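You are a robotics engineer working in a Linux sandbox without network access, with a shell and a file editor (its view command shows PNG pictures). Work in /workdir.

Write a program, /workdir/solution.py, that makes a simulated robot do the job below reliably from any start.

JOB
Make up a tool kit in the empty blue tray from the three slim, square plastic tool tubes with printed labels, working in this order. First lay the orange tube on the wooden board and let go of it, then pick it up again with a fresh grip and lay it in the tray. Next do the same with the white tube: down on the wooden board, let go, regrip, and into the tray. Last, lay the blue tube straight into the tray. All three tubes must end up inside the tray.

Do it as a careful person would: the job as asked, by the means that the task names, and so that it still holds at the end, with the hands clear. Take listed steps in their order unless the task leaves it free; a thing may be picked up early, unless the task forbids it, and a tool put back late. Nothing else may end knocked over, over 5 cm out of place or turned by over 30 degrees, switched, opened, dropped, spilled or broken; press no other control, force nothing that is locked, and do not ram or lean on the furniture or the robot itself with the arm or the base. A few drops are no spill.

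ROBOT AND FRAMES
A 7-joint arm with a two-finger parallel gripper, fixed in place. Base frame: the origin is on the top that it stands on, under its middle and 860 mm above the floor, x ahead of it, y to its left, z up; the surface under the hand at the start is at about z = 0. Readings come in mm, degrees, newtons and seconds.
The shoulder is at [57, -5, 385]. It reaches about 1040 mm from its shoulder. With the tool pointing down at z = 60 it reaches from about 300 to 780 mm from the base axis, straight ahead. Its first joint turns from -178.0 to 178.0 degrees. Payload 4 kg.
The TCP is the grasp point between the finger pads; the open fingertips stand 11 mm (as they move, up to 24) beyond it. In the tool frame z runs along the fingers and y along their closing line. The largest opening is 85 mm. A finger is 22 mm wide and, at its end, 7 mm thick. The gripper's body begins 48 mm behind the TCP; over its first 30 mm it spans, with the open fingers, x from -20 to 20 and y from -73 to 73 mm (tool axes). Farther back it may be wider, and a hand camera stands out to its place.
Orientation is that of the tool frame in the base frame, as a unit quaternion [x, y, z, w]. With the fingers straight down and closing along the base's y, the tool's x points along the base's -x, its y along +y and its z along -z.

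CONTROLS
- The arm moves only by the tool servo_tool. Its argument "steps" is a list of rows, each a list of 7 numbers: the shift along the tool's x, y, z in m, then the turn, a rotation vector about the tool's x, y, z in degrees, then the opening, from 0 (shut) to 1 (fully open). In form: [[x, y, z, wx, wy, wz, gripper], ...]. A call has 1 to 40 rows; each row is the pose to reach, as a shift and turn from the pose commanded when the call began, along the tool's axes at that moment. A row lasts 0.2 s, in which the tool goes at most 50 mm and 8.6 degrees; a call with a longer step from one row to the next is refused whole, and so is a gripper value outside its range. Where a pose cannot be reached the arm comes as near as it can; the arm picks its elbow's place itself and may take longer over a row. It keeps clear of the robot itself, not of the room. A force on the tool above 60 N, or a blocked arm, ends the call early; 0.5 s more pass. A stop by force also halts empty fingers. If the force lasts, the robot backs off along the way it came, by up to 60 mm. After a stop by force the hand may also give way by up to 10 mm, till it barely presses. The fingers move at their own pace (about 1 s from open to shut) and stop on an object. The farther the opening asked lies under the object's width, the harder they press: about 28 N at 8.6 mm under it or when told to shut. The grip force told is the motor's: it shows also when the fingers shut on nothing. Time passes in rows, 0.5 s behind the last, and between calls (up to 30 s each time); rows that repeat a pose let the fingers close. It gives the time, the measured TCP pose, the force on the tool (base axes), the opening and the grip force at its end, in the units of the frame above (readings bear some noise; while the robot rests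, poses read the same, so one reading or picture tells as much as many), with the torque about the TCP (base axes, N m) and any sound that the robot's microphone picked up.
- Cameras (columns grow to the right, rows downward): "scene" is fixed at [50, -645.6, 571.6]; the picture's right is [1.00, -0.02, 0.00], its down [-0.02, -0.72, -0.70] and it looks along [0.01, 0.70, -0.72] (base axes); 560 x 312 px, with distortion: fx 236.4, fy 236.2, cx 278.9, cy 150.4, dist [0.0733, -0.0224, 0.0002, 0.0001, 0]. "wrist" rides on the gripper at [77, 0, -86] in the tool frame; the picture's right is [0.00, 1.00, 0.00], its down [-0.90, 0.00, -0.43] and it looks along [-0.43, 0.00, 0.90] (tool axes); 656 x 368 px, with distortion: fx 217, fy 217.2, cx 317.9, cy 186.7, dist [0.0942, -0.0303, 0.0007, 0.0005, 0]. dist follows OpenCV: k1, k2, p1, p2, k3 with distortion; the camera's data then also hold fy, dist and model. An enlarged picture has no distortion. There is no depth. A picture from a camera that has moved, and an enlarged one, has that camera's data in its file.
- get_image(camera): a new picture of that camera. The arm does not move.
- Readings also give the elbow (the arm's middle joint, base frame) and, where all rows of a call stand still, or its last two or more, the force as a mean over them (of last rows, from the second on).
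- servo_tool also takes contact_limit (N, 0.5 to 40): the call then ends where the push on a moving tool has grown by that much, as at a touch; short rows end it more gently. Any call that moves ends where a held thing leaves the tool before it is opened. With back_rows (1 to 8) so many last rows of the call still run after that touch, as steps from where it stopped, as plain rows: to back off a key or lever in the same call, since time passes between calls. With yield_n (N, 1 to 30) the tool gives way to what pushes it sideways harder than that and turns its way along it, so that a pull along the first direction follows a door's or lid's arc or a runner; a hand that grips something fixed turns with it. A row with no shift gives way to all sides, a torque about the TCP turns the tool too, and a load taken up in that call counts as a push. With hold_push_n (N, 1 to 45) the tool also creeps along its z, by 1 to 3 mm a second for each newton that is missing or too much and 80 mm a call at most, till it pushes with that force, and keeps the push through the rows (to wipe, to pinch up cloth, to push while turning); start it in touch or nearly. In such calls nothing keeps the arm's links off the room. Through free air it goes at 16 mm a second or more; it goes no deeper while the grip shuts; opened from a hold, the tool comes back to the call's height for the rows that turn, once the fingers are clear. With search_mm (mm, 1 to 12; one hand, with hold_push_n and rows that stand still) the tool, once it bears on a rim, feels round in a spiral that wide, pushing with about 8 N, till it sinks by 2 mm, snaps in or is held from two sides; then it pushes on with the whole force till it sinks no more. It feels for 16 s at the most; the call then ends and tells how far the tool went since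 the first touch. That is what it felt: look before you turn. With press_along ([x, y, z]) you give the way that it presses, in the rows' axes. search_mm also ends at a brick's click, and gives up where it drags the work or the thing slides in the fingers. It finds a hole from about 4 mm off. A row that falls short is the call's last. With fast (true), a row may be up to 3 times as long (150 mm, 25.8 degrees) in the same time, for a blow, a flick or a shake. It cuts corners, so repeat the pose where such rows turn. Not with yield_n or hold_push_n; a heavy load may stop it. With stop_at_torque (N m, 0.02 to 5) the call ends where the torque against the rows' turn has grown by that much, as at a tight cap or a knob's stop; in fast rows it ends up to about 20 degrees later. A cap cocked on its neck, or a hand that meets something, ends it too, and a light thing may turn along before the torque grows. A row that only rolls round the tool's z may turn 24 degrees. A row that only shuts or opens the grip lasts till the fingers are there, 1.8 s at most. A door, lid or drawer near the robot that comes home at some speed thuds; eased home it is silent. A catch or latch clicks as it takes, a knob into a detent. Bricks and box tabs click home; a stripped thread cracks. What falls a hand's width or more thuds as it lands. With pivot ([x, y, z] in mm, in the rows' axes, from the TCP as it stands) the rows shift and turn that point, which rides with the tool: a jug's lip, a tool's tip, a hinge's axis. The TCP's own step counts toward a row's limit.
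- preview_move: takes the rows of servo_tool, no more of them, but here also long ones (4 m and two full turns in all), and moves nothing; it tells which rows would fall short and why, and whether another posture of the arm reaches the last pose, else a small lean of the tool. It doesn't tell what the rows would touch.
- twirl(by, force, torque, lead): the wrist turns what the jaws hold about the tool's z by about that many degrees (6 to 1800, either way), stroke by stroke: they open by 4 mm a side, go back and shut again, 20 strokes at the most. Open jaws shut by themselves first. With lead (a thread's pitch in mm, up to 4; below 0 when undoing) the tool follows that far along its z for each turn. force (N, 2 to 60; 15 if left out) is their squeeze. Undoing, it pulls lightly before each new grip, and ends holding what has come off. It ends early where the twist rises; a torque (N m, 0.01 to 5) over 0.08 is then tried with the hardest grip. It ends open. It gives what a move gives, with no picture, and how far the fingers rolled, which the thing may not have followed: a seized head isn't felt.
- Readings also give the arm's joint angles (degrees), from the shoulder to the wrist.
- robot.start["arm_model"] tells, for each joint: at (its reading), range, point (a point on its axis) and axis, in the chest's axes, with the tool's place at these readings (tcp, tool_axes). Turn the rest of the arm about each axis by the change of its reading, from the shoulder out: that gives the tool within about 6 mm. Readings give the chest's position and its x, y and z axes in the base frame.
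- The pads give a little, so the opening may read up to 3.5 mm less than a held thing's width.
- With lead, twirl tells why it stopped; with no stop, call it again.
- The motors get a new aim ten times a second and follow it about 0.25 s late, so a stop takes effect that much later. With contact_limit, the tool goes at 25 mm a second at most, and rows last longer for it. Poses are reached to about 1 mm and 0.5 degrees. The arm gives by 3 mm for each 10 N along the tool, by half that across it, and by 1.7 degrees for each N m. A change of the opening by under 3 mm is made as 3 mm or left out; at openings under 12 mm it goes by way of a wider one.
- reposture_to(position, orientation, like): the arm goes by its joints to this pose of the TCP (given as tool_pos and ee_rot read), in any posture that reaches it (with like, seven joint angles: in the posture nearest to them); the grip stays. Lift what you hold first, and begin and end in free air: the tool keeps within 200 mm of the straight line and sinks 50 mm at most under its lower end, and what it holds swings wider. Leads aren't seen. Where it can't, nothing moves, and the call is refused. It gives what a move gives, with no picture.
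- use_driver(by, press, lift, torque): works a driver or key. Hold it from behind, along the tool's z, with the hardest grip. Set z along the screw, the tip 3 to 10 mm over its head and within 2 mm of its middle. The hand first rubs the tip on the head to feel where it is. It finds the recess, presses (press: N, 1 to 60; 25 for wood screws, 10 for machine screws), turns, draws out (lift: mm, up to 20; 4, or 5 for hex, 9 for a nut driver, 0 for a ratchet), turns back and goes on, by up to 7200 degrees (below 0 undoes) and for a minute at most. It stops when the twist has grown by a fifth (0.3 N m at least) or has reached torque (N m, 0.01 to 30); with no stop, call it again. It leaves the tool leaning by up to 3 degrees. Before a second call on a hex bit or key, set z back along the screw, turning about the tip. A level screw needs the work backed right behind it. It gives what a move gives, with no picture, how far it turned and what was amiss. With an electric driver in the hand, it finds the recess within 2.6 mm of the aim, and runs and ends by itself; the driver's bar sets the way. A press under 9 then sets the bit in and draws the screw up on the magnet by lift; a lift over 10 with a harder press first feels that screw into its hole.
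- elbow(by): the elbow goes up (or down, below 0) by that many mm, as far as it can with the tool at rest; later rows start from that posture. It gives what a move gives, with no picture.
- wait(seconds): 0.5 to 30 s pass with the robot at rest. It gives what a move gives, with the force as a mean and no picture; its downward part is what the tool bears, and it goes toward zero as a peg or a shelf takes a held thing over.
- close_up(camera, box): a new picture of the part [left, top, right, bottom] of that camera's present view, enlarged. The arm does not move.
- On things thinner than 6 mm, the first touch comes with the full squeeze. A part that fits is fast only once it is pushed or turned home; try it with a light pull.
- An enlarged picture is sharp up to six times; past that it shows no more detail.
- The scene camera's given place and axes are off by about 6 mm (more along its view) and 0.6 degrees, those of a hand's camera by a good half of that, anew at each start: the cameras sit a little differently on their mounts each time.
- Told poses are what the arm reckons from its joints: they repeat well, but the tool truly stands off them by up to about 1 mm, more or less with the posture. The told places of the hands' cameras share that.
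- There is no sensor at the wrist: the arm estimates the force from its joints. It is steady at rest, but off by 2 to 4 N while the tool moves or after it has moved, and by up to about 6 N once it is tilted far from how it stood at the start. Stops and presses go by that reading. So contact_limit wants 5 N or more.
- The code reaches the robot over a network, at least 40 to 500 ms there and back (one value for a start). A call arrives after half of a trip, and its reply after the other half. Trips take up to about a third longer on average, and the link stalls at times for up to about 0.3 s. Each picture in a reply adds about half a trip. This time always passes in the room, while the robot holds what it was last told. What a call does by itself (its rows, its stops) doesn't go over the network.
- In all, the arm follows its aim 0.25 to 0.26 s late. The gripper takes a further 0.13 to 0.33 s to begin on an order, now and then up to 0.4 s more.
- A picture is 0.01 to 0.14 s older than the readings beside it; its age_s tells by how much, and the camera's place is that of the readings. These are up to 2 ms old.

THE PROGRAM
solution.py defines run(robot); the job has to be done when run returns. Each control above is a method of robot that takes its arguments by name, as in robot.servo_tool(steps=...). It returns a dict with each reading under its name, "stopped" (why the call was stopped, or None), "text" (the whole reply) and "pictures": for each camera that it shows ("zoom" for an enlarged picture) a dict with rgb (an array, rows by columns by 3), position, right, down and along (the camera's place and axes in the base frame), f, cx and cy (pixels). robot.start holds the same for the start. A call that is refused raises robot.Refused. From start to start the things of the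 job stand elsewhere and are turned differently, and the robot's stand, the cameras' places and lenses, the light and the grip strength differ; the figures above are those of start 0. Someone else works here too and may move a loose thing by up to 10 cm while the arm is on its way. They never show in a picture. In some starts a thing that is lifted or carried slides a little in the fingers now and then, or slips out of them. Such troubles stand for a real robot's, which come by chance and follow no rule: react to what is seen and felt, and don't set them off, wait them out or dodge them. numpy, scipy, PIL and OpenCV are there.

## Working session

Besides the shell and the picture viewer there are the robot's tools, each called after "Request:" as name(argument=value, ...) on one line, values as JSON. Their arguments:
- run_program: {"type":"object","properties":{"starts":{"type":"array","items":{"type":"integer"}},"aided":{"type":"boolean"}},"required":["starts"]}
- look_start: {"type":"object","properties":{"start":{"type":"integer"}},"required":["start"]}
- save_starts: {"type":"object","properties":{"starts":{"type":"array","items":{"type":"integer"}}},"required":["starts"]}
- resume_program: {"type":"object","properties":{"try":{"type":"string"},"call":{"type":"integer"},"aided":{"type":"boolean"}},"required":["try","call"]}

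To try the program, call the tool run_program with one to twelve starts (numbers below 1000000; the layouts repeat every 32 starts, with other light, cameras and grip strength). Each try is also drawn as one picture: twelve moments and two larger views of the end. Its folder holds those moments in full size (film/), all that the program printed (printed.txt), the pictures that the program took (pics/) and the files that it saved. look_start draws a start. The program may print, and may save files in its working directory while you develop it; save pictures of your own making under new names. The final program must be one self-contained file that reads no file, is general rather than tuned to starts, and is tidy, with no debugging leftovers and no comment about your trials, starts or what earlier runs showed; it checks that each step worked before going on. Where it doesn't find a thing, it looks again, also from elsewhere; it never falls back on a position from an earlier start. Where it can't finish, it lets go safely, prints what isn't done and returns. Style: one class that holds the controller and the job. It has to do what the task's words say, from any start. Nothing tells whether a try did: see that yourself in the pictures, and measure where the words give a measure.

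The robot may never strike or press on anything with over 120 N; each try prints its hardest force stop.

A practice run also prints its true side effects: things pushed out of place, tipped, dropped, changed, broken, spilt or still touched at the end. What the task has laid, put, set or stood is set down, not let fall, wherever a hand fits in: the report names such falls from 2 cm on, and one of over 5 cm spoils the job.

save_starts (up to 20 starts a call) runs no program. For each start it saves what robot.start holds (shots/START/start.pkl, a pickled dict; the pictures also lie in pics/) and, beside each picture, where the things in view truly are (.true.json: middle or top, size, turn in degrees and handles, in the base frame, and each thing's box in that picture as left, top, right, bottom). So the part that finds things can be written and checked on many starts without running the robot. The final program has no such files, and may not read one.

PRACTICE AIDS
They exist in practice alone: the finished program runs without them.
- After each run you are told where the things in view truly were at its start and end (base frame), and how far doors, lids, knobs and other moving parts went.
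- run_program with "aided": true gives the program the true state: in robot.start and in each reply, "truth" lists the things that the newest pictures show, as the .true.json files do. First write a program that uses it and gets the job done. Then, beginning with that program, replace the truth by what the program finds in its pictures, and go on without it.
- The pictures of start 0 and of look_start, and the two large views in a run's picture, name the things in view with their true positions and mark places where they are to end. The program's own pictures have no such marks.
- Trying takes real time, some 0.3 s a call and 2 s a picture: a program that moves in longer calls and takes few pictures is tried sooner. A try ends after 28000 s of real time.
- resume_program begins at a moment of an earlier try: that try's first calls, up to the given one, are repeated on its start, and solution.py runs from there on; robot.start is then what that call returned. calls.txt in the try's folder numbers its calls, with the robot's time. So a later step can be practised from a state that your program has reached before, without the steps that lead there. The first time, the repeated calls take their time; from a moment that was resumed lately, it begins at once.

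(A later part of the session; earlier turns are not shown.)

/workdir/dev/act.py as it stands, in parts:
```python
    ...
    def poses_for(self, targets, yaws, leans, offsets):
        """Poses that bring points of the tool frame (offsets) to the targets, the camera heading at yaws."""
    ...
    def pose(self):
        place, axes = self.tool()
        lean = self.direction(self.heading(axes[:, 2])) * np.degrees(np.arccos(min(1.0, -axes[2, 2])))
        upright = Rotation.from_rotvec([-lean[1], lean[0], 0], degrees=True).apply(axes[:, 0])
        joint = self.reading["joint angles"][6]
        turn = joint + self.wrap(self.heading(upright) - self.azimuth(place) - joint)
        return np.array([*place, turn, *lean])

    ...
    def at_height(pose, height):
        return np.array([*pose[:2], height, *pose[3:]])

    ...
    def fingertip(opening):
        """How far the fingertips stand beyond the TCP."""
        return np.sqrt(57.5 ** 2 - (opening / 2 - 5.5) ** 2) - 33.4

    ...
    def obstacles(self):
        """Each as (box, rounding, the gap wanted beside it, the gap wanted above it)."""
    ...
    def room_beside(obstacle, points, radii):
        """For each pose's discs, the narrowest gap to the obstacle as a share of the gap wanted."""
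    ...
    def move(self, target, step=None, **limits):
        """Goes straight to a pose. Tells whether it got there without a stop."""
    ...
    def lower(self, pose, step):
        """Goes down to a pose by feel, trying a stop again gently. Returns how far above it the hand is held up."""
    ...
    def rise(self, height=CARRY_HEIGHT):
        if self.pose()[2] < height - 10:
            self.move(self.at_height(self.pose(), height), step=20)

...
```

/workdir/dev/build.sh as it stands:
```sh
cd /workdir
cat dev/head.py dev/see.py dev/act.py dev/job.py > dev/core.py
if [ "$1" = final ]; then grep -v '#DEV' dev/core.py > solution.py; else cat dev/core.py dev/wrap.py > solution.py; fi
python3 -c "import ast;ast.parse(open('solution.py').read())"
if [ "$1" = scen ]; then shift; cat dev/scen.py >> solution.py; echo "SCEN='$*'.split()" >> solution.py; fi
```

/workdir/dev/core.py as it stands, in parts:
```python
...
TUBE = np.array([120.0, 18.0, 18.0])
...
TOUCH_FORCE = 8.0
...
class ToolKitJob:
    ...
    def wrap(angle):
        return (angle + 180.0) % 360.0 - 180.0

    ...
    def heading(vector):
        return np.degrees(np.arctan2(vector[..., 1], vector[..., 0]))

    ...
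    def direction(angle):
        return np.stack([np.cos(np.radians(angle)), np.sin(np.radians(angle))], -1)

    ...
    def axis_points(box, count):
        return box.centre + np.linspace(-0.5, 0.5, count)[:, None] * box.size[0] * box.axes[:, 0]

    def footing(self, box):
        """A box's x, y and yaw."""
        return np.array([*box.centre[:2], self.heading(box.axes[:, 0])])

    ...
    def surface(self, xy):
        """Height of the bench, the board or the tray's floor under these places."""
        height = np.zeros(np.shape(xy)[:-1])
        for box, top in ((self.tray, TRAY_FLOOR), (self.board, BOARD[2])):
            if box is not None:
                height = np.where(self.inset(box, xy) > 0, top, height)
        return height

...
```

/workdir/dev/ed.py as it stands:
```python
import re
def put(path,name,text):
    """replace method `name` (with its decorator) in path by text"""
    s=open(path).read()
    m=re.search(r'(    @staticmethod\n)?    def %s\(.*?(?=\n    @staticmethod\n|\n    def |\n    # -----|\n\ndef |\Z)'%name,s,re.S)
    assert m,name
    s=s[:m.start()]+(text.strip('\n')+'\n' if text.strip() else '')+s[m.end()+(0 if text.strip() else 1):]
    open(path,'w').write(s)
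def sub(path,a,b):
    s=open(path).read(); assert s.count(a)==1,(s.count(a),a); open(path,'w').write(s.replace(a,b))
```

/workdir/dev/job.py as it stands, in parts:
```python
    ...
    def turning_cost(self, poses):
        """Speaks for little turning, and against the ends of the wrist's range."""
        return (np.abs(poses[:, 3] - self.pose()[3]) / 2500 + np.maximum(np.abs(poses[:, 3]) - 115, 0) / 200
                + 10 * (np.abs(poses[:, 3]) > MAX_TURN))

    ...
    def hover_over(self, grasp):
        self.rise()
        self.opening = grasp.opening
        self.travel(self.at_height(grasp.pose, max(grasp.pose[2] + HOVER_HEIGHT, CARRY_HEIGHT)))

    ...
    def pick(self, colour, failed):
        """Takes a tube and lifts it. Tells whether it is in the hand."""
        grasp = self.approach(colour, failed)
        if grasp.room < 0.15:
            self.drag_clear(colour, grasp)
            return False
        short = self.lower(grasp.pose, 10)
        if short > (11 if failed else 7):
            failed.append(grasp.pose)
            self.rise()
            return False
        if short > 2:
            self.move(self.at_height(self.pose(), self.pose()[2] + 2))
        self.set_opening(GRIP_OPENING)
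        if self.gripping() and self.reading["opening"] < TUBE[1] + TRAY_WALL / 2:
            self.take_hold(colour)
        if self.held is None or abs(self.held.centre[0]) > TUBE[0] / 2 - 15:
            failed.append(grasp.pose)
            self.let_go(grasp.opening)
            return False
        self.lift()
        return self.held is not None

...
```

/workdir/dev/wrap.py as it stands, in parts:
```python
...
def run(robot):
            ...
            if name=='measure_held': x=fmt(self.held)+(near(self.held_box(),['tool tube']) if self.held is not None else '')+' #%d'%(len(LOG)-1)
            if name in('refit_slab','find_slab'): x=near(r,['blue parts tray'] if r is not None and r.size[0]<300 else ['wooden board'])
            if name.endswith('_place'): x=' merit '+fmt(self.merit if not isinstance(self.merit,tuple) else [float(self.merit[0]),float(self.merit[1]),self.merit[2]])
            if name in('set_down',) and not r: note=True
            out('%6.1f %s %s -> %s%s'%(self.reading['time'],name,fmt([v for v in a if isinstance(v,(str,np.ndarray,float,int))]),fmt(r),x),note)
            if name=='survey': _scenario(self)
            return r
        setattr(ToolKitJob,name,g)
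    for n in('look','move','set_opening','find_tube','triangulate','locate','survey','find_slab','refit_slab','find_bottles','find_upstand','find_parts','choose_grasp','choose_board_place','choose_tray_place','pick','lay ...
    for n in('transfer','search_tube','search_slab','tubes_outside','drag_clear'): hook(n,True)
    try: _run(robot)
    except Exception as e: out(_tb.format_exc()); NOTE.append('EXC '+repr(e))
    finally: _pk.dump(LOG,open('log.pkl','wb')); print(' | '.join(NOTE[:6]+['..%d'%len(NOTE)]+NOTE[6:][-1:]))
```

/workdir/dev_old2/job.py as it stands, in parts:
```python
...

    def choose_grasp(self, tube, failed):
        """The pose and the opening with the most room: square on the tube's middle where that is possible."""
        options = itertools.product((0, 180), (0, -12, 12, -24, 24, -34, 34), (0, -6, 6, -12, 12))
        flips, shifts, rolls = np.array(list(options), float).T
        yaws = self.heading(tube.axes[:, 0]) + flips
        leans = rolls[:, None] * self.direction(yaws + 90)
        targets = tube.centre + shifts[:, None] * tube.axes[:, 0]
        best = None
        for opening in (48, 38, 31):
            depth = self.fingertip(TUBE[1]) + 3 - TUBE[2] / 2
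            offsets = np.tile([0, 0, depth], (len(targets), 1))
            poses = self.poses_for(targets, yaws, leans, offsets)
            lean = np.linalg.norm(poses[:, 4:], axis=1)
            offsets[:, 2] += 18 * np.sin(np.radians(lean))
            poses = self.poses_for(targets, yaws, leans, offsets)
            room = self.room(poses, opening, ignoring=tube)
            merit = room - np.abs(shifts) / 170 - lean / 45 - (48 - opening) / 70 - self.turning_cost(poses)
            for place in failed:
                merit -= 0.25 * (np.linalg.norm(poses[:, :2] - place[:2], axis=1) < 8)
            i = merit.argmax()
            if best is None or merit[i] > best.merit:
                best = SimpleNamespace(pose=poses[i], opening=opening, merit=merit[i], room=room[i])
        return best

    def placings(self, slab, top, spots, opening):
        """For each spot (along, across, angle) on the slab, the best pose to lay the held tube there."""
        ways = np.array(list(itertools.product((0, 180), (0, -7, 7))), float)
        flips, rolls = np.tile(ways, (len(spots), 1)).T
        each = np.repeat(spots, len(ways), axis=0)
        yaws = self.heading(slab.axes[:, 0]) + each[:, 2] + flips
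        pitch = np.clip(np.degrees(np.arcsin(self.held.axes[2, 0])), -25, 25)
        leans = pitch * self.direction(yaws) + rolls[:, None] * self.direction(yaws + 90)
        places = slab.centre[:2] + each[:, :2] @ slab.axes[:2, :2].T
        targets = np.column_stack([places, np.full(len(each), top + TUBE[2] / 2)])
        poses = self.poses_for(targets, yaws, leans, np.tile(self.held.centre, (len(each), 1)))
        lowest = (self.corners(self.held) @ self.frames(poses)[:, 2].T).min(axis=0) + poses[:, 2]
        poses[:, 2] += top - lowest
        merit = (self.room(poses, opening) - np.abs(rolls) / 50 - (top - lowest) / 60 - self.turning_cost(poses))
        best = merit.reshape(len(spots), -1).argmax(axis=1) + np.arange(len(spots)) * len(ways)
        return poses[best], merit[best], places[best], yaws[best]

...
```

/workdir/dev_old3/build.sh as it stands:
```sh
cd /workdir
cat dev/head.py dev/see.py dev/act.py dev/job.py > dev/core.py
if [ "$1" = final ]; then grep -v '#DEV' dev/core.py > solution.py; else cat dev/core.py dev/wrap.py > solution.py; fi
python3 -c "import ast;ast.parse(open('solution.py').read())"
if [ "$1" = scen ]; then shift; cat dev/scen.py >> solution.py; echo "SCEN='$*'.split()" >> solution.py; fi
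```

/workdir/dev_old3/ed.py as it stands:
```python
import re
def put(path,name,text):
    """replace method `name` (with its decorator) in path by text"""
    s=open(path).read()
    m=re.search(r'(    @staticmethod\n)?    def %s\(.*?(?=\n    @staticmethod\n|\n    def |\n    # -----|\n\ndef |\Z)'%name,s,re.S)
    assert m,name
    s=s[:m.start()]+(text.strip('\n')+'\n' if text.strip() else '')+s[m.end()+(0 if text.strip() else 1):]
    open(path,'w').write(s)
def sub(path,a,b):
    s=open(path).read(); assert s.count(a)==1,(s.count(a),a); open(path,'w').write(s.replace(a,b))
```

```bash
cd /workdir; sed -n '/=========== beside/,$p' runs/013_start35/log.txt | cut -c1-230 | head -60; echo; grep -n -A12 'drag_clear' runs/013_start66/log.txt | cut -c1-200 | head -40; tail -22 runs/013_start66/log.txt | cut -c1-200
```

```text
=========== beside
  59.5 move [[ 138. -349.  120.   36.    0.   -0.]] -> True now [ 135.9 -347.9  119.1   35.6    0.3   -0.1] F[-0.7, 1.4, 1.1] open 18.1 g34  inhand [ 0.   0.  18.1] tilt 0
  60.6 move [[ 138. -349.  120.   36.    0.   -0.]] -> True now [ 138.5 -348.6  120.3   35.2   -0.2    0.2] F[0.0, -3.9, -1.1] open 18.1 g34  inhand [-0.   0.6 18.3] tilt 0
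  64.2 move [[ 138. -349.   59.   36.    0.   -0.],8] -> True now [ 137.3 -348.6   59.1   35.8    0.1   -0.1] F[-2.3, 0.5, -1.1] open 18.1 g33  inhand [-0.   0.5 18.1] tilt 0
  65.9 set_opening [26] -> None open 26.0 z 59.3 F[-2.2, 0.3, -0.5] 
  68.0 move [[ 137. -349.  120.   36.    0.   -0.]] -> True now [ 137.8 -349.3  120.2   35.7    0.    -0.3] F[0.4, 0.4, -0.9] open 26.5 g0 
  69.2 move [[ 138. -349.  150.   36.    0.   -0.]] -> True now [ 137.8 -349.   149.7   35.7    0.    -0.3] F[-0.8, -1.8, -1.5] open 26.5 g0 
  69.2 >> search_tube [orange]
  74.4 find_tube [white,0.72] -> <[  61.9 -342.1    9. ] y143 p0 s1.02> ERR [-0.1 -0.1  0. ] 0.2 tilt 0 #9
  74.4 find_tube [orange] -> <[ 138.2 -347.1    9. ] y140 p0 s0.98> ERR [-0.8 -0.1  0. ] -0.4 tilt 0 #9
  74.4 search_tube [orange] -> <[ 138.2 -347.1    9. ] y140 p0 s0.98>
  77.9 find_tube [orange,0.40] -> <[ 137.8 -346.     9. ] y140 p0 s1.17> ERR [-1.2  1.   0. ] -0.1 tilt 0 #10
  77.9 triangulate [orange] -> <[ 138.3 -346.3    7.9] y140 p0> ERR [-0.7  0.7 -1.1] -0.0 tilt 0 #10
  77.9 locate [orange] -> <[ 138.3 -346.3    9. ] y140 p0> ERR [-0.7  0.7  0. ] -0.0 tilt 0 #10
  77.9 choose_grasp [] -> [ 138. -346.   27.   37.    0.    0.] w48 room-1.81
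  83.5 find_tube [orange] -> <[ 138.3 -346.7    9. ] y140 p0 s1.17> ERR [-0.7  0.3  0. ] -0.2 tilt 0 #11
  89.8 find_tube [orange,0.40] -> <[ 138.1 -346.1    9. ] y140 p0 s1.17> ERR [-0.9  0.9  0. ] -0.1 tilt 0 #12
  89.8 triangulate [orange] -> <[ 138.3 -346.1    7.9] y140 p-0> ERR [-0.7  0.9 -1.1] -0.2 tilt 0 #12
  89.8 locate [orange] -> <[ 138.3 -346.1    9. ] y140 p0> ERR [-0.7  0.9  0. ] -0.2 tilt 0 #12
  89.8 choose_grasp [] -> [ 138. -346.   27.   37.    0.    0.] w48 room-1.82
  96.8 >> drag_clear [orange]
  96.8 choose_grasp [] -> [ 128. -359.   46.   39.   15.   18.] w0 room0.71
  96.8 choose_grasp [] -> [ 130. -356.   46.   39.   15.   18.] w0 room0.42
  96.8 choose_grasp [] -> [ 128. -358.   46.   39.   12.   14.] w0 room0.64
 104.2 move [[ 128. -358.   34.   39.   12.   14.],5] -> False now [ 128.3 -358.2   40.8   38.7   11.7   14.1] F[-0.1, -0.7, 2.2] open 0.0 g27 in row 23: the force on the tool chan
 105.7 move [[ 128. -358.   34.   39.   12.   14.],2.50] -> False now [ 127.1 -358.2   40.4   39.4   11.8   13.5] F[0.4, -0.3, 1.0] open 0.0 g25 in row 4: the force on the tool chang
 108.8 move [[ 136. -392.   40.   39.   12.   13.],4] -> False now [ 139.5 -384.2   23.8   38.5   11.5   13.9] F[-2.4, 5.3, 10.0] open 0.0 g26 
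 111.1 move [[ 140. -384.  120.   39.   12.   14.]] -> True now [ 140.4 -386.2  117.4   38.4   11.6   13.4] F[-1.1, -1.5, 0.5] open 0.0 g26 
 111.1 drag_clear [orange] -> None
 111.1 pick [orange] -> False
 111.1 >> search_tube [orange]
 116.0 find_tube [white,0.72] -> <[  61.8 -341.8    9. ] y143 p0 s1.05> ERR [-0.2  0.2  0. ] 0.1 tilt 0 #13
 116.0 find_tube [orange] -> <[ 146.3 -349.2    9. ] y140 p0 s0.95> ERR [-0.7 -0.2  0. ] -0.2 tilt 90 #13
 116.0 search_tube [orange] -> <[ 146.3 -349.2    9. ] y140 p0 s0.95>
 119.5 find_tube [orange,0.40] -> <[ 145.8 -349.5    9. ] y140 p0 s1.09> ERR [-1.2 -0.5  0. ] -0.4 tilt 90 #14
 119.5 triangulate [orange] -> <[ 145.8 -349.3    7.6] y140 p-1> ERR [-1.2 -0.3 -1.4] 0.0 tilt 90 #14
 119.5 locate [orange] -> <[ 145.8 -349.3    9. ] y140 p0> ERR [-1.2 -0.3  0. ] 0.0 tilt 90 #14
 119.5 choose_grasp [] -> [ 146. -349.   27.   36.    0.    0.] w48 room-2.00
 125.2 find_tube [orange] -> <[ 146.1 -348.8    9. ] y140 p0 s1.16> ERR [-0.9  0.2  0. ] -0.0 tilt 90 #15
 131.3 find_tube [orange,0.40] -> <[ 145.7 -348.3    9. ] y141 p0 s1.14> ERR [-1.3  0.7  0. ] 1.1 tilt 90 #16
 131.3 triangulate [orange] -> <[ 145.8 -348.     7.4] y140 p-1> ERR [-1.2  1.  -1.6] -0.2 tilt 90 #16
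 131.3 locate [orange] -> <[ 145.8 -348.     9. ] y140 p0> ERR [-1.2  1.   0. ] -0.2 tilt 90 #16
 131.3 choose_grasp [] -> [ 146. -348.   27.   36.    0.    0.] w48 room-2.07
 137.0 >> drag_clear [orange]
 137.0 choose_grasp [] -> [ 135. -361.   46.   38.   15.   18.] w0 room0.46
 137.0 choose_grasp [] -> [ 148. -345.   42.   35.    0.    0.] w0 room-0.64
 137.0 choose_grasp [] -> [ 133. -364.   46.   38.   15.   18.] w0 room0.74
 144.9 move [[ 133. -364.   34.   38.   15.   18.],5] -> True now [ 132.1 -363.4   34.    38.6   15.3   18.4] F[-0.9, 0.7, -0.1] open 0.0 g26 
 147.3 move [[ 132. -363.  120.   39.   15.   18.]] -> True now [ 132.8 -363.8  120.1   38.5   15.4   18.2] F[-1.3, -2.5, -0.3] open 0.0 g26 
 147.3 drag_clear [orange] -> None
 147.3 pick [orange] -> False
 147.3 >> search_tube [orange]
 152.4 find_tube [white,0.72] -> <[  61.8 -341.9    9. ] y143 p0 s1.03> ERR [-0.2  0.1  0. ] 0.4 tilt 0 #17
 152.4 find_tube [orange] -> <[ 149.1 -346.2    9. ] y138 p0 s1.12> ERR [0.1 0.8 0. ] -0.1 tilt 90 #17
 152.4 search_tube [orange] -> <[ 149.1 -346.2    9. ] y138 p0 s1.12>
 155.8 find_tube [orange,0.40] -> <[ 147.3 -346.3    9. ] y139 p0 s1.13> ERR [-1.7  0.7  0. ] 0.6 tilt 90 #18
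 155.8 triangulate [orange] -> <[ 148.9 -345.7    5.4] y138 p-0> ERR [-0.1  1.3 -3.6] 0.0 tilt 90 #18
 155.8 locate [orange] -> <[ 148.9 -345.7    9. ] y138 p0> ERR [-0.1  1.3  0. ] 0.0 tilt 90 #18
 155.8 choose_grasp [] -> [ 149. -346.   27.   34.    0.    0.] w48 room-2.34
 161.6 find_tube [orange] -> <[ 148.8 -346.     9. ] y138 p0 s1.16> ERR [-0.2  1.   0. ] 0.1 tilt 90 #19

46: 107.1 >> drag_clear [orange]
47- 107.1 choose_grasp [] -> [ 390. -213.   42.   41.    0.    0.] w0 room0.56
48- 107.1 choose_grasp [] -> [ 414. -213.   42.   39.    0.    0.] w0 room0.69
49- 107.1 choose_grasp [] -> [ 416. -222.   46.   40.   -3.   24.] w0 room0.92
50- 113.5 move [[ 414. -213.   30.   39.    0.    0.],5] -> False now [ 414.1 -213.3   41.8   39.2    0.     0. ] F[-0.6, -0.8, 0.1] open 0.0 g15 in row 23: the force on the tool chan
51- 115.0 move [[ 414. -213.   30.   39.    0.    0.],2.50] -> False now [ 414.1 -213.3   41.8   39.2    0.     0. ] F[-0.8, 0.4, 0.3] open 0.0 g14 in row 4: the force on the tool chang
52- 118.1 move [[ 397. -244.   42.   39.    0.    0.],4] -> True now [ 398.6 -242.7   41.7   39.2    0.1    0.1] F[1.7, 1.7, 6.7] open 0.0 g14 
53- 120.2 move [[ 399. -243.  120.   39.    0.    0.]] -> True now [ 396.9 -243.7  116.    39.3   -0.     0.1] F[-0.3, 0.2, -0.6] open 0.0 g19 
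54: 120.2 drag_clear [orange] -> None
55- 120.2 pick [orange] -> False
56- 120.2 >> search_tube [orange]
57- 125.3 find_tube [white,0.72] -> <[ 306.  -287.7    9. ] y148 p0 s1.04> ERR [3.  0.3 0. ] 0.7 tilt 0 #13
58- 125.3 find_tube [orange] -> <[ 398.5 -239.6    9. ] y5 p0 s1.17> ERR [2.5 0.4 0. ] -0.2 tilt 0 #13
59- 125.3 search_tube [orange] -> <[ 398.5 -239.6    9. ] y5 p0 s1.17>
60- 125.3 locate [orange] -> <[ 398.5 -239.6    9. ] y5 p0 s1.17> ERR [2.5 0.4 0. ] -0.2 tilt 0 #13
61- 125.3 choose_grasp [] -> [ 398. -240.   27.   40.    0.    0.] w48 room0.80
62- 130.8 find_tube [orange] -> <[ 397.2 -239.2    9. ] y5 p0 s1.19> ERR [1.2 0.8 0. ] -0.2 tilt 0 #14
63- 130.8 locate [orange] -> <[ 397.2 -239.2    9. ] y5 p0 s1.19> ERR [1.2 0.8 0. ] -0.2 tilt 0 #14
64- 130.8 choose_grasp [] -> [ 397. -239.   27.   40.    0.    0.] w48 room0.77
65- 137.2 move [[ 397. -239.   27.   40.    0.    0.],10] -> True now [ 396.5 -239.2   27.2   40.5   -0.1    0.2] F[0.7, -0.6, -0.1] open 47.9 g0 
66- 139.3 set_opening [6.00] -> None open 18.0 z 27.4 F[-0.2, 0.2, 1.1] 
--
133: 267.1 >> drag_clear [orange]
134- 267.1 choose_grasp [] -> [ 581. -263.   46.   38.    4.  -18.] w0 room1.00
135- 267.1 choose_grasp [] -> [ 582. -267.   46.   39.    4.  -18.] w0 room1.00
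136- 267.1 choose_grasp [] -> [ 582. -271.   42.   39.    0.    0.] w0 room0.70
137- 274.1 move [[ 582. -271.   30.   39.    0.    0.],5] -> False now [ 583.4 -271.6   41.7   38.9    0.1    0. ] F[-0.8, -1.2, 0.0] open 0.0 g15 in row 23: the force on the tool chan
138- 275.6 move [[ 582. -271.   30.   39.    0.    0.],2.50] -> False now [ 582.8 -271.5   41.8   38.5    0.1    0. ] F[-1.0, -0.9, 0.9] open 0.0 g14 in row 4: the force on the tool chang
139- 278.7 move [[ 592. -238.   42.   38.    0.    0.],4] -> True now [ 594.3 -239.6   41.7   38.4    0.4   -0.3] F[-0.4, -2.5, 7.3] open 0.0 g14 
140- 280.7 move [[ 594. -240.  120.   38.    0.   -0.]] -> False now [ 592.3 -237.8  114.2   38.3    0.2    0. ] F[-0.2, 0.2, -1.5] open 0.0 g19 
141: 280.7 drag_clear [orange] -> None
142- 280.7 pick [orange] -> False
143- 280.7 >> search_tube [orange]
144- 284.8 find_tube [blue,0.72] -> <[ 584.5 -295.5    9. ] y13 p0 s1.16> ERR [2.5 0.5 0. ] -0.0 tilt 0 #29
145- 284.8 find_tube [orange] -> <[ 595.8 -242.3    9. ] y15 p0 s0.99> ERR [2.8 1.7 0. ] 0.3 tilt 180 #29
146- 284.8 search_tube [orange] -> <[ 595.8 -242.3    9. ] y15 p0 s0.99>
147- 284.8 locate [orange] -> <[ 595.8 -242.3    9. ] y15 p0 s0.99> ERR [2.8 1.7 0. ] 0.3 tilt 180 #29
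148- 284.8 choose_grasp [] -> [ 596. -242.   27.   40.    0.    0.] w38 room0.91
149- 288.6 find_tube [orange] -> <[ 594.4 -242.9    9. ] y15 p0 s1.19> ERR [1.4 1.1 0. ] 0.3 tilt 180 #30
150- 288.6 locate [orange] -> <[ 594.4 -242.9    9. ] y15 p0 s1.19> ERR [1.4 1.1 0. ] 0.3 tilt 180 #30
 280.7 pick [orange] -> False
 280.7 >> search_tube [orange]
 284.8 find_tube [blue,0.72] -> <[ 584.5 -295.5    9. ] y13 p0 s1.16> ERR [2.5 0.5 0. ] -0.0 tilt 0 #29
 284.8 find_tube [orange] -> <[ 595.8 -242.3    9. ] y15 p0 s0.99> ERR [2.8 1.7 0. ] 0.3 tilt 180 #29
 284.8 search_tube [orange] -> <[ 595.8 -242.3    9. ] y15 p0 s0.99>
 284.8 locate [orange] -> <[ 595.8 -242.3    9. ] y15 p0 s0.99> ERR [2.8 1.7 0. ] 0.3 tilt 180 #29
 284.8 choose_grasp [] -> [ 596. -242.   27.   40.    0.    0.] w38 room0.91
 288.6 find_tube [orange] -> <[ 594.4 -242.9    9. ] y15 p0 s1.19> ERR [1.4 1.1 0. ] 0.3 tilt 180 #30
 288.6 locate [orange] -> <[ 594.4 -242.9    9. ] y15 p0 s1.19> ERR [1.4 1.1 0. ] 0.3 tilt 180 #30
 288.6 choose_grasp [] -> [ 594. -243.   27.   40.    0.    0.] w38 room0.89
 295.3 move [[ 594. -243.   27.   40.    0.    0.],10] -> True now [ 594.9 -242.7   27.1   39.5    0.     0. ] F[0.5, -0.4, 0.4] open 38.1 g0 
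 297.2 set_opening [6.00] -> None open 18.0 z 27.1 F[0.2, -0.1, 0.0] 
 297.2 measure_held [] -> None<[ 0.   0.  18.1] y0 p0> ERR [1.9 0.3 0. ] 0.1 tilt 180 #31
 298.8 move [[ 595. -243.   39.   39.    0.    0.]] -> True now [ 594.6 -242.6   39.3   39.5    0.    -0.1] F[-0.9, -1.2, -1.2] open 18.0 g23  inhand [-1.6 -0.1 18.3] tilt 180
 301.1 move [[ 594. -242.  120.   39.    0.   -0.]] -> True now [ 594.2 -242.2  120.3   39.5    0.     0. ] F[0.0, 0.0, -1.5] open 18.0 g24  inhand [-1.1 -0.5 18.3] tilt 180
 301.1 pick [orange] -> True
 302.1 move [[ 595. -243.  120.   39.    0.    0.]] -> True now [ 594.2 -242.2  120.    39.5    0.     0. ] F[-0.1, -0.2, -1.6] open 18.0 g24  inhand [-1.1 -0.5 18. ] tilt 180
 307.4 move [[ 595. -243.   15.   39.    0.    0.],5] -> False now [ 595.7 -243.8   27.2   39.5    0.     0. ] F[-0.3, -1.6, 0.7] open 18.0 g23 in row 23: the force on the tool chan inhand [-1.7 -0.2 
 309.0 move [[ 595. -243.   15.   39.    0.    0.],2.50] -> False now [ 595.7 -242.9   27.2   39.5    0.     0. ] F[-0.2, -1.1, 0.8] open 18.0 g24 in row 5: the force on the tool chang inhand [-1.7 -0
 310.7 set_opening [27.00] -> None open 27.2 z 27.2 F[-0.1, -1.2, 0.7] 
 312.9 move [[ 596. -243.  120.   39.    0.    0.]] -> True now [ 595.3 -242.6  120.6   39.4    0.    -0.1] F[-0.2, -0.4, -1.0] open 27.2 g0 
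 315.2 move [[ 595. -243.  215.   39.    0.   -0.]] -> True now [ 595.1 -242.5  214.5   39.4    0.     0. ] F[-0.2, -1.2, -1.6] open 27.2 g0 
```

```bash
cd /workdir; cat > /tmp/e2.py <<'EOF'
import sys; sys.path.insert(0,'dev')
from ed import put, sub
put('dev/job.py','choose_grasp','''
    def choose_grasp(self, tube, failed):
        """The pose and opening with the most room; it is square on the tube's middle where that is possible."""
        options = itertools.product((0, 180), (0, -12, 12, -24, 24, -34, 34), range(-24, 25, 6), (0, -12, 12))
        flips, shifts, rolls, tilts = np.array(list(options), float).T
        yaws = self.heading(tube.axes[:, 0]) + flips
        slope = np.clip(np.degrees(np.arcsin(tube.axes[2, 0])), -25, 25) * self.direction(self.footing(tube)[2])
        leans = slope + rolls[:, None] * self.direction(yaws + 90) + tilts[:, None] * self.direction(yaws)
        targets = tube.centre + shifts[:, None] * tube.axes[:, 0]
        offsets = np.tile([0, 0, self.fingertip(TUBE[1]) - TUBE[2] / 2 + 3], (len(targets), 1))
        askew = np.linalg.norm(self.poses_for(targets, yaws, leans, offsets)[:, 4:] - slope, axis=1)
        offsets[:, 2] += 18 * np.sin(np.radians(askew))
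        poses = self.poses_for(targets, yaws, leans, offsets)
        cost = np.abs(shifts) / 170 + askew / 45 + self.turning_cost(poses)
        for place in failed:
            cost += 0.25 * (np.linalg.norm(poses[:, :2] - place[:2], axis=1) < 8)
        grasps = []
        for opening in (48, 38, 31, 26):
            room, above = (self.room(poses + [0, 0, rise, 0, 0, 0], opening, ignoring=tube) for rise in (0, 50))
            merit = 1 - (1 - np.maximum(room, 0)) ** 2 + 3 * np.minimum(above - 0.2, 0) - (48 - opening) / 70 - cost
            i = merit.argmax()
            grasps.append(SimpleNamespace(pose=poses[i], opening=opening, merit=merit[i], room=room[i]))
        return max(grasps, key=lambda grasp: grasp.merit)

    def choose_press(self, tube):
        """The pose in which the shut fingertips stand on a tube's top with the most room."""
        options = itertools.product(range(0, 360, 90), (0, -25, 25), (0, -3, 3, -6, 6))
        turns, along, aside = np.array(list(options), float).T
        tops = tube.centre + np.column_stack([along, aside, np.full(len(turns), TUBE[2] / 2)]) @ tube.axes.T
        poses = self.poses_for(tops, self.footing(tube)[2] + turns, np.zeros((len(turns), 2)),
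                               np.tile([0, 0, self.fingertip(0)], (len(turns), 1)))
        room = self.room(poses, 0, ignoring=tube)
        best = np.argmax(np.minimum(room, 0.4) - np.abs(aside) / 40 - np.abs(along) / 200 - self.turning_cost(poses))
        return SimpleNamespace(pose=poses[best], opening=0, room=room[best])

    def choose_drag(self, tube, grasp):
        """A short shift of a tube, clear of everything and on the same surface, that gives this grasp room."""
        shifts = np.array([[*(distance * self.direction(angle)), 0, 0, 0, 0]
                           for distance in (20, 35, 50) for angle in range(0, 360, 15)])
        way = np.hstack([self.axis_points(tube, 13) + share * shifts[:, None, :3] for share in (0.3, 0.6, 1.0)])
        passage = [self.room_beside(item, way, TUBE[1] / 2) for item in self.obstacles() if item[0] is not tube]
        merit = (self.room(grasp.pose + shifts, 38, ignoring=tube) + 2 * np.minimum(np.min(passage, axis=0), 0.2)
                 + (self.surface(tube.centre + shifts[:, :3]) == self.surface(tube.centre)))
        return shifts[np.argmax(merit - np.linalg.norm(shifts, axis=1) / 250)]
''')
put('dev/job.py','drag_clear','''
    def drag_clear(self, tube, grasp):
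        """Drags a tube that lies too close to something for a finger into the open, by pressing on its top."""
        press, shift = self.choose_press(tube), self.choose_drag(tube, grasp)
        self.hover_over(press)
        if abs(self.lower(self.at_height(press.pose, press.pose[2] - 12), 5) - 12) < 6:
            self.move(self.pose() + shift, 4, hold_push_n=TOUCH_FORCE)
            tube.centre = tube.centre + shift[:3]
        self.rise()
''')
sub('dev/job.py','self.drag_clear(colour, grasp)','self.drag_clear(self.tubes[colour], grasp)')
sub('dev/wrap.py',"'choose_grasp',","'choose_grasp','choose_press','choose_drag',")
EOF
python3 /tmp/e2.py; sh dev/build.sh scen beside wall outwall pair beside
```

```text
(no output)
```

Request:
run_program(starts=[35,40,44,57,61], aided=true)

```text
start 35: the program ran to its end; ended at 409 s after 218 calls; force stops 0; side effects: none; picture: runs/014_start35/film.png
truly, at the start (base frame, mm): tool tube middle [455.0, -78.0, 9.0], turned -176.0 degrees; wooden board top [250.0, -245.0, 30.0], turned -45.0 degrees; blue parts tray top [639.0, -105.0, 4.0], turned 139.0 degrees; tool tube middle [62.0, -342.0, 9.0], turned -37.0 degrees; tool tube middle [272.0, -585.0, 9.0], turned 123.0 degrees; anodised end cover middle [328.0, -322.0, 41.0], turned -33.0 degrees; wooden board middle [250.0, -245.0, 15.0], turned -42.0 degrees; steel flange middle [201.0, -153.0, 46.0], turned -45.0 degrees
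truly, at the end (base frame, mm): tool tube middle [168.0, -419.0, 9.0], turned 132.0 degrees; wooden board top [250.0, -245.0, 30.0], turned -45.0 degrees; blue parts tray top [639.0, -105.0, 4.0], turned 139.0 degrees; tool tube middle [62.0, -343.0, 9.0], turned -38.0 degrees; tool tube middle [270.0, -587.0, 9.0], turned 124.0 degrees; anodised end cover middle [328.0, -322.0, 41.0], turned -33.0 degrees; wooden board middle [250.0, -245.0, 15.0], turned -42.0 degrees; steel flange middle [201.0, -153.0, 46.0], turned -45.0 degrees
RESULT 0 beside 1 wall 1 outwall 1 pair 1 beside 1
Stopped, because scenario over. Not done: laying the orange tube on the board, laying the orange tube on the tray, laying the white tube on the board, laying the white tube on the tray, laying the blue tube on the tray.
  72.0 >> search_tube [orange] |  107.2 >> drag_clear [] |  121.6 >> search_tube [orange] |  159.0 >> search_tube [orange] |  169.9 >> drag_clear [] |  179.0 >> search_tube [orange] | ..15 |  372.8 >> search_tube [orange]

start 40: the program ran to its end; ended at 402 s after 215 calls; force stops 0; side effects: none; picture: runs/014_start40/film.png
truly, at the start (base frame, mm): tool tube middle [202.0, 431.0, 9.0], turned -135.0 degrees; wooden board top [321.0, 245.0, 30.0], turned 45.0 degrees; blue parts tray top [127.0, 726.0, 4.0], turned 124.0 degrees; tool tube middle [417.0, 74.0, 9.0], turned -126.0 degrees; tool tube middle [583.0, 332.0, 9.0], turned -46.0 degrees; anodised end cover middle [399.0, 322.0, 41.0], turned 57.0 degrees; wooden board middle [321.0, 245.0, 15.0], turned 48.0 degrees; steel flange middle [229.0, 195.0, 46.0], turned 45.0 degrees
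truly, at the end (base frame, mm): tool tube middle [511.0, 384.0, 9.0], turned 142.0 degrees; wooden board top [303.0, 249.0, 30.0], turned 49.0 degrees; blue parts tray top [127.0, 725.0, 4.0], turned 124.0 degrees; tool tube middle [418.0, 73.0, 9.0], turned -128.0 degrees; tool tube middle [591.0, 343.0, 9.0], turned -44.0 degrees; anodised end cover middle [375.0, 332.0, 41.0], turned 61.0 degrees; wooden board middle [303.0, 249.0, 15.0], turned 52.0 degrees; steel flange middle [215.0, 193.0, 46.0], turned 49.0 degrees; parts tray middle [127.0, 725.0, 18.0], turned 124.0 degrees
RESULT [0, 'beside', 1, 'wall', 1, 'outwall', 1, 'pair'] FAILED
Stopped, because scenario. Not done: laying the orange tube on the board, laying the orange tube on the tray, laying the white tube on the board, laying the white tube on the tray, laying the blue tube on the tray.
  67.0 >> search_tube [orange] |   87.6 >> drag_clear [] |  102.2 >> search_tube [orange] |  138.7 >> search_tube [orange] |  148.7 >> drag_clear [] |  162.7 >> search_tube [orange] | ..20 |  393.9 >> search_tube [orange]

start 44: the program ran to its end; ended at 357 s after 207 calls; force stops 0; side effects: none; picture: runs/014_start44/film.png
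truly, at the start (base frame, mm): tool tube middle [435.0, 366.0, 9.0], turned 89.0 degrees; wooden board top [400.0, 8.0, 30.0], turned 0.0 degrees; blue parts tray top [654.0, 337.0, 4.0], turned -14.0 degrees; tool tube middle [380.0, -254.0, 9.0], turned -161.0 degrees; tool tube middle [528.0, -173.0, 9.0], turned 169.0 degrees; anodised end cover middle [510.0, 8.0, 41.0], turned 12.0 degrees; wooden board middle [400.0, 8.0, 15.0], turned 3.0 degrees; steel flange middle [300.0, 38.0, 46.0], turned 0.0 degrees
truly, at the end (base frame, mm): tool tube middle [397.0, -160.0, 9.0], turned -4.0 degrees; wooden board top [400.0, 8.0, 30.0], turned 0.0 degrees; blue parts tray top [654.0, 337.0, 4.0], turned -14.0 degrees; tool tube middle [380.0, -254.0, 9.0], turned -161.0 degrees; tool tube middle [528.0, -178.0, 9.0], turned 176.0 degrees; wooden board middle [400.0, 8.0, 15.0], turned 3.0 degrees; anodised end cover middle [510.0, 8.0, 41.0], turned 12.0 degrees; steel flange middle [300.0, 38.0, 46.0], turned 0.0 degrees
RESULT 0 beside 0 wall 1 outwall 1 pair 2 beside 1
Stopped, because scenario over. Not done: laying the orange tube on the board, laying the orange tube on the tray, laying the white tube on the board, laying the white tube on the tray, laying the blue tube on the tray.
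  66.7 >> search_tube [orange] |  119.6 >> search_tube [orange] |  129.0 >> drag_clear [] |  141.5 >> search_tube [orange] |  171.8 >> search_tube [orange] |  180.7 >> drag_clear [] | ..15 |  325.6 >> search_tube [orange]

start 57: the program ran to its end; ended at 356 s after 189 calls; force stops 0; side effects: none; picture: runs/014_start57/film.png
truly, at the start (base frame, mm): tool tube middle [477.0, 334.0, 9.0], turned -100.0 degrees; wooden board top [368.0, 50.0, 30.0], turned 0.0 degrees; blue parts tray top [586.0, 343.0, 4.0], turned -177.0 degrees; tool tube middle [375.0, -254.0, 9.0], turned 21.0 degrees; tool tube middle [495.0, -145.0, 9.0], turned -167.0 degrees; anodised end cover middle [478.0, 50.0, 41.0], turned 12.0 degrees; wooden board middle [368.0, 50.0, 15.0], turned 3.0 degrees; steel flange middle [268.0, 80.0, 46.0], turned 0.0 degrees
truly, at the end (base frame, mm): tool tube middle [355.0, -132.0, 9.0], turned -180.0 degrees; wooden board top [368.0, 50.0, 30.0], turned 0.0 degrees; blue parts tray top [587.0, 343.0, 4.0], turned -177.0 degrees; tool tube middle [375.0, -254.0, 9.0], turned 21.0 degrees; tool tube middle [495.0, -146.0, 9.0], turned -167.0 degrees; wooden board middle [368.0, 50.0, 15.0], turned 3.0 degrees; anodised end cover middle [478.0, 50.0, 41.0], turned 12.0 degrees; steel flange middle [268.0, 80.0, 46.0], turned 0.0 degrees; workbench end cabinet top drawer middle [430.0, -91.0, -162.0], slid to 0.0 (shut 0.0, open 410.0); workbench end cabinet second drawer middle [430.0, -91.0, -222.0], slid to 0.0 (shut 0.0, open 410.0)
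truly, parts that move: spray bottle trigger turns from 0 (shut) to 20 (open) degrees: -0 at the start, -0 to -0 on the way, -0 at the end; workbench end cabinet top drawer slides from 0 (shut) to 410 (open) mm: 0 at the start, 0 to 0 on the way, 0 at the end; workbench end cabinet second drawer slides from 0 (shut) to 410 (open) mm: 0 at the start, 0 to 0 on the way, 0 at the end; workbench end cabinet third drawer slides from 0 (shut) to 410 (open) mm: 0 at the start, 0 to 0 on the way, 0 at the end
RESULT 0 beside 0 wall 0 outwall 1 pair 1 beside 1
Stopped, because scenario over. Not done: laying the orange tube on the board, laying the orange tube on the tray, laying the white tube on the board, laying the white tube on the tray, laying the blue tube on the tray.
SLIP 68 |   72.3 >> search_tube [orange] |  119.6 >> search_tube [orange] |  151.3 >> search_tube [orange] |  161.7 >> drag_clear [] |  175.0 >> search_tube [orange] | ..12 |  320.0 >> search_tube [orange]

start 61: the program ran to its end; ended at 333 s after 187 calls; force stops 0; side effects: none; picture: runs/014_start61/film.png
truly, at the start (base frame, mm): tool tube middle [472.0, 361.0, 9.0], turned -158.0 degrees; wooden board top [427.0, 50.0, 30.0], turned 0.0 degrees; blue parts tray top [657.0, 370.0, 4.0], turned 0.0 degrees; tool tube middle [351.0, -150.0, 9.0], turned 21.0 degrees; tool tube middle [577.0, -174.0, 9.0], turned -30.0 degrees; anodised end cover middle [537.0, 50.0, 41.0], turned 12.0 degrees; wooden board middle [427.0, 50.0, 15.0], turned 3.0 degrees; lid middle [320.0, 400.0, 284.0], turned 50.0 degrees; steel flange middle [327.0, 80.0, 46.0], turned 0.0 degrees; water bottle middle [320.0, 400.0, 144.0], turned 50.0 degrees; parts tray middle [657.0, 370.0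, 18.0], turned 0.0 degrees; lid middle [230.0, 380.0, 284.0], turned 0.0 degrees; water bottle middle [230.0, 380.0, 144.0], turned 0.0 degrees; lid middle [325.0, 495.0, 284.0], turned 150.0 degrees; water bottle middle [325.0, 495.0, 144.0], turned 150.0 degrees; water bottle middle [230.0, 475.0, 144.0], turned 100.0 degrees
truly, at the end (base frame, mm): tool tube middle [495.0, -118.0, 9.0], turned 172.0 degrees; wooden board top [427.0, 50.0, 30.0], turned 0.0 degrees; blue parts tray top [657.0, 370.0, 4.0], turned 0.0 degrees; tool tube middle [351.0, -150.0, 9.0], turned 21.0 degrees; tool tube middle [577.0, -174.0, 9.0], turned -31.0 degrees; anodised end cover middle [537.0, 50.0, 41.0], turned 12.0 degrees; wooden board middle [427.0, 50.0, 15.0], turned 3.0 degrees; steel flange middle [327.0, 80.0, 46.0], turned 0.0 degrees; workbench end cabinet second drawer middle [430.0, -91.0, -222.0], slid to 0.0 (shut 0.0, open 410.0)
truly, parts that move: spray bottle trigger turns from 0 (shut) to 20 (open) degrees: -0 at the start, -0 to -0 on the way, -0 at the end; workbench end cabinet second drawer slides from 0 (shut) to 410 (open) mm: 0 at the start, 0 to 0 on the way, 0 at the end; workbench end cabinet third drawer slides from 0 (shut) to 410 (open) mm: 0 at the start, 0 to 0 on the way, 0 at the end
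RESULT 0 beside 1 wall 0 outwall 1 pair 1 beside 1
Stopped, because scenario over. Not done: laying the orange tube on the board, laying the orange tube on the tray, laying the white tube on the board, laying the white tube on the tray, laying the blue tube on the tray.
  71.7 >> search_tube [orange] |   90.6 >> drag_clear [] |  104.8 >> search_tube [orange] |  137.8 >> search_tube [orange] |  168.2 >> search_tube [orange] |  186.8 >> search_tube [orange] | ..12 |  299.4 >> search_tube [orange]
```

```bash
cd /workdir; sed -n '/=========== pair/,$p' runs/014_start40/log.txt | cut -c1-200 | grep -v find_tube | head -90
```

```text
=========== pair
 244.9 move [[566. 318. 120. -78.   0.  -0.]] -> True now [566.6 317.6 118.9 -78.1   0.2   0.3] F[-0.8, 0.5, 0.5] open 18.0 g33  inhand [-0.  -0.5 17.9] tilt 90
 248.8 move [[566. 318.  46. -78.   0.  -0.],8] -> False now [566.5 318.6  54.3 -78.2   0.3  -0.1] F[-0.8, -0.6, 0.9] open 18.0 g32 in row 13: the force on the tool chan inhand [ 0.7  0.1 17.3] tilt 9
 250.6 move [[566. 318.  46. -78.   0.  -0.],2.50] -> False now [566.5 318.7  54.2 -78.1   0.2  -0.2] F[-1.0, 0.8, 1.7] open 18.0 g33 in row 5: the force on the tool chang inhand [ 0.8  0.1 17.2] tilt
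 252.3 set_opening [26] -> None open 26.4 z 54.2 F[-0.7, 0.8, 1.3] 
 254.5 move [[566. 319. 120. -78.   0.  -0.]] -> True now [566.9 318.7 119.4 -78.1   0.2  -0.2] F[-0.2, -0.1, 1.5] open 26.4 g0 
 255.8 move [[567. 319. 150. -78.   0.  -0.]] -> True now [566.5 318.6 150.5 -78.1   0.2  -0.2] F[0.3, 0.4, 1.6] open 26.4 g0 
 255.8 >> search_tube [orange]
 260.9 search_tube [orange] -> <[566.8 318.7   9. ] y-41 p0 s0.96>
 265.0 triangulate [orange] -> <[568.  319.2   9.2] y136 p2> ERR [-0.   0.2  0.2] -1.4 tilt 90 #25
 265.0 locate [orange] -> <[568.  319.2   9. ] y136 p0> ERR [-0.   0.2  0. ] -1.4 tilt 90 #25
 265.0 choose_grasp [] -> [568. 319.  27. -77.   0.   0.] w48 room-1.19
 277.7 triangulate [orange] -> <[566.  318.8   7.5] y138 p-2> ERR [-2.  -0.2 -1.5] 0.8 tilt 90 #27
 277.7 locate [orange] -> <[566.  318.8   9. ] y138 p0> ERR [-2.  -0.2  0. ] 0.8 tilt 90 #27
 277.7 choose_grasp [] -> [566. 319.  27. -74.   0.   0.] w48 room-1.09
 283.6 >> drag_clear []
 283.6 choose_press [] -> [584. 302.  42. -72.   0.   0.] w0 room0.40
 283.6 choose_drag [] -> [-35.  35.   0.   0.   0.   0.]
 290.6 move [[584. 302.  30. -72.   0.   0.],5] -> False now [585.3 302.1  41.8 -72.4   0.1   0.1] F[1.1, 0.6, 1.5] open 0.0 g23 in row 23: the force on the tool chan
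 292.3 move [[584. 302.  30. -72.   0.   0.],2.50] -> False now [584.6 302.4  41.8 -72.4   0.   -0. ] F[-0.4, 0.3, 1.1] open 0.0 g23 in row 5: the force on the tool chang
 296.2 move [[549. 338.  42. -72.   0.   0.],4] -> True now [553.1 336.1  41.8 -72.3   0.4   0.1] F[4.2, -2.0, 7.8] open 0.0 g24 
 298.3 move [[553. 336. 120. -72.   0.   0.]] -> False now [549.2 337.4 115.3 -72.2  -0.   -0.1] F[-0.3, 0.6, 0.3] open 0.0 g24 
 298.3 drag_clear [] -> None
 298.3 pick [orange] -> False
 298.3 >> search_tube [orange]
 302.7 search_tube [orange] -> <[536.5 352.9   9. ] y140 p0 s1.18>
 302.7 locate [orange] -> <[536.5 352.9   9. ] y140 p0 s1.18> ERR [ 0.5 -0.1  0. ] 0.2 tilt 90 #28
 302.7 choose_grasp [] -> [537. 353.  27. -76.   0.   0.] w48 room-1.45
 307.4 locate [orange] -> <[536.4 353.3   9. ] y140 p0 s1.18> ERR [0.4 0.3 0. ] 0.4 tilt 90 #29
 307.4 choose_grasp [] -> [536. 353.  27. -76.   0.   0.] w48 room-1.44
 309.2 >> drag_clear []
 309.2 choose_press [] -> [536. 353.  42. -76.   0.   0.] w0 room0.25
 309.2 choose_drag [] -> [ 14. -14.   0.   0.   0.   0.]
 316.1 move [[536. 353.  30. -76.   0.   0.],5] -> False now [536.1 353.4  41.7 -76.1   0.   -0. ] F[0.8, 0.0, 1.1] open 0.0 g23 in row 23: the force on the tool chan
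 317.8 move [[536. 353.  30. -76.   0.   0.],2.50] -> False now [536.4 353.6  41.7 -76.1   0.   -0. ] F[-0.2, 0.7, 0.4] open 0.0 g25 in row 5: the force on the tool chang
 320.3 move [[551. 339.  42. -76.   0.   0.],4] -> True now [550.1 341.8  41.7 -76.1   0.1   0.2] F[-1.6, 1.3, 8.0] open 0.0 g23 
 322.4 move [[550. 342. 120. -76.   0.   0.]] -> True now [549.9 339.9 114.7 -76.4  -0.1   0. ] F[0.4, 0.9, 1.1] open 0.0 g25 
 322.4 drag_clear [] -> None
 322.4 pick [orange] -> False
 322.4 >> search_tube [orange]
 326.6 search_tube [orange] -> <[551.9 341.5   9. ] y139 p0 s1.19>
 326.6 locate [orange] -> <[551.9 341.5   9. ] y139 p0 s1.19> ERR [-0.1  0.5  0. ] -0.3 tilt 90 #30
 326.6 choose_grasp [] -> [552. 341.  27. -76.   0.   0.] w48 room-1.33
 330.6 locate [orange] -> <[551.7 341.6   9. ] y139 p0 s1.18> ERR [-0.3  0.6  0. ] -0.1 tilt 90 #31
 330.6 choose_grasp [] -> [552. 342.  27. -76.   0.   0.] w48 room-1.34
 332.3 >> drag_clear []
 332.3 choose_press [] -> [552. 342.  42. -76.   0.   0.] w0 room0.36
 332.3 choose_drag [] -> [-17.  10.   0.   0.   0.   0.]
 340.0 move [[552. 342.  30. -76.   0.   0.],5] -> False now [552.6 341.8  42.  -76.1   0.    0.1] F[-0.3, 0.8, 2.9] open 0.0 g27 in row 23: the force on the tool chan
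 341.7 move [[552. 342.  30. -76.   0.   0.],2.50] -> False now [552.2 341.7  42.  -76.1   0.    0.1] F[-0.4, 0.9, 1.0] open 0.0 g27 in row 5: the force on the tool chang
 344.2 move [[535. 352.  42. -76.   0.   0.],4] -> True now [537.5 351.8  41.9 -75.8   0.2   0.2] F[2.6, -1.5, 10.5] open 0.0 g23 
 346.3 move [[538. 352. 120. -76.   0.   0.]] -> False now [534.7 351.7 114.3 -75.8  -0.2   0.1] F[-0.3, 0.3, 0.6] open 0.0 g26 
 346.3 drag_clear [] -> None
 346.3 pick [orange] -> False
 346.3 >> search_tube [orange]
 350.5 search_tube [orange] -> <[536.6 353.2   9. ] y140 p0 s1.18>
 350.5 locate [orange] -> <[536.6 353.2   9. ] y140 p0 s1.18> ERR [0.6 0.2 0. ] -0.3 tilt 90 #32
 350.5 choose_grasp [] -> [537. 353.  27. -77.   0.   0.] w48 room-1.44
 355.6 locate [orange] -> <[536.1 353.4   9. ] y139 p0 s1.18> ERR [0.1 0.4 0. ] -0.5 tilt 90 #33
 355.6 choose_grasp [] -> [536. 353.  27. -77.   0.   0.] w48 room-1.45
 357.2 >> drag_clear []
 357.2 choose_press [] -> [538. 356.  42. -77.   0.   0.] w0 room0.48
 357.2 choose_drag [] -> [-14.  14.   0.   0.   0.   0.]
 363.7 move [[538. 356.  30. -77.   0.   0.],5] -> False now [538.8 357.   41.9 -76.9   0.    0.1] F[-0.5, 0.7, 2.1] open 0.0 g25 in row 23: the force on the tool chan
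 365.3 move [[538. 356.  30. -77.   0.   0.],2.50] -> False now [538.5 356.7  41.9 -76.9   0.    0.1] F[-0.8, 0.2, 1.5] open 0.0 g25 in row 5: the force on the tool chang
 367.8 move [[524. 371.  42. -77.   0.   0.],4] -> True now [528.  370.   41.9 -77.1   0.3   0.4] F[1.8, -1.4, 7.4] open 0.0 g25 
 369.9 move [[528. 370. 120. -77.   0.   0.]] -> False now [524.7 370.6 115.  -77.2  -0.1   0.3] F[-0.2, -0.4, -0.5] open 0.0 g25 
 369.9 drag_clear [] -> None
 369.9 pick [orange] -> False
 369.9 >> search_tube [orange]
 374.1 search_tube [orange] -> <[522.6 368.4   9. ] y140 p0 s1.19>
 374.1 locate [orange] -> <[522.6 368.4   9. ] y140 p0 s1.19> ERR [0.6 0.4 0. ] -0.5 tilt 90 #34
 374.1 choose_grasp [] -> [523. 368.  27. -78.   0.   0.] w48 room-1.29
 378.8 locate [orange] -> <[522.3 368.4   9. ] y141 p0 s1.19> ERR [0.3 0.4 0. ] 0.0 tilt 90 #35
 378.8 choose_grasp [] -> [522. 368.  27. -78.   0.   0.] w48 room-1.31
 380.6 >> drag_clear []
 380.6 choose_press [] -> [522. 368.  42. -78.   0.   0.] w0 room0.40
 380.6 choose_drag [] -> [-14.  14.   0.   0.   0.   0.]
 387.6 move [[522. 368.  30. -78.   0.   0.],5] -> False now [522.8 368.5  41.8 -77.3  -0.   -0.1] F[-0.8, 1.1, 3.0] open 0.0 g25 in row 23: the force on the tool chan
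 389.3 move [[522. 368.  30. -78.   0.   0.],2.50] -> False now [523.6 368.4  41.8 -77.3  -0.   -0.1] F[-0.2, 0.8, 1.2] open 0.0 g25 in row 5: the force on the tool chang
 391.8 move [[509. 383.  42. -77.  -0.  -0.],4] -> True now [512.2 382.3  41.8 -77.    0.5   0.3] F[0.6, -2.5, 9.3] open 0.0 g24 
 393.9 move [[512. 382. 120. -77.   0.   0.]] -> False now [509.4 382.9 114.7 -77.3   0.3   0.1] F[-0.1, 0.2, 1.1] open 0.0 g24 
 393.9 drag_clear [] -> None
 393.9 pick [orange] -> False
 393.9 >> search_tube [orange]
 398.1 search_tube [orange] -> <[511.6 384.4   9. ] y142 p0 s1.19>
 402.0 triangulate [orange] -> <[511.  384.    8.3] y142 p1> ERR [-0.  -0.  -0.7] -0.3 tilt 90 #37
 402.0 locate [orange] -> <[511. 384.   9.] y142 p0> ERR [-0. -0.  0.] -0.3 tilt 90 #37
```

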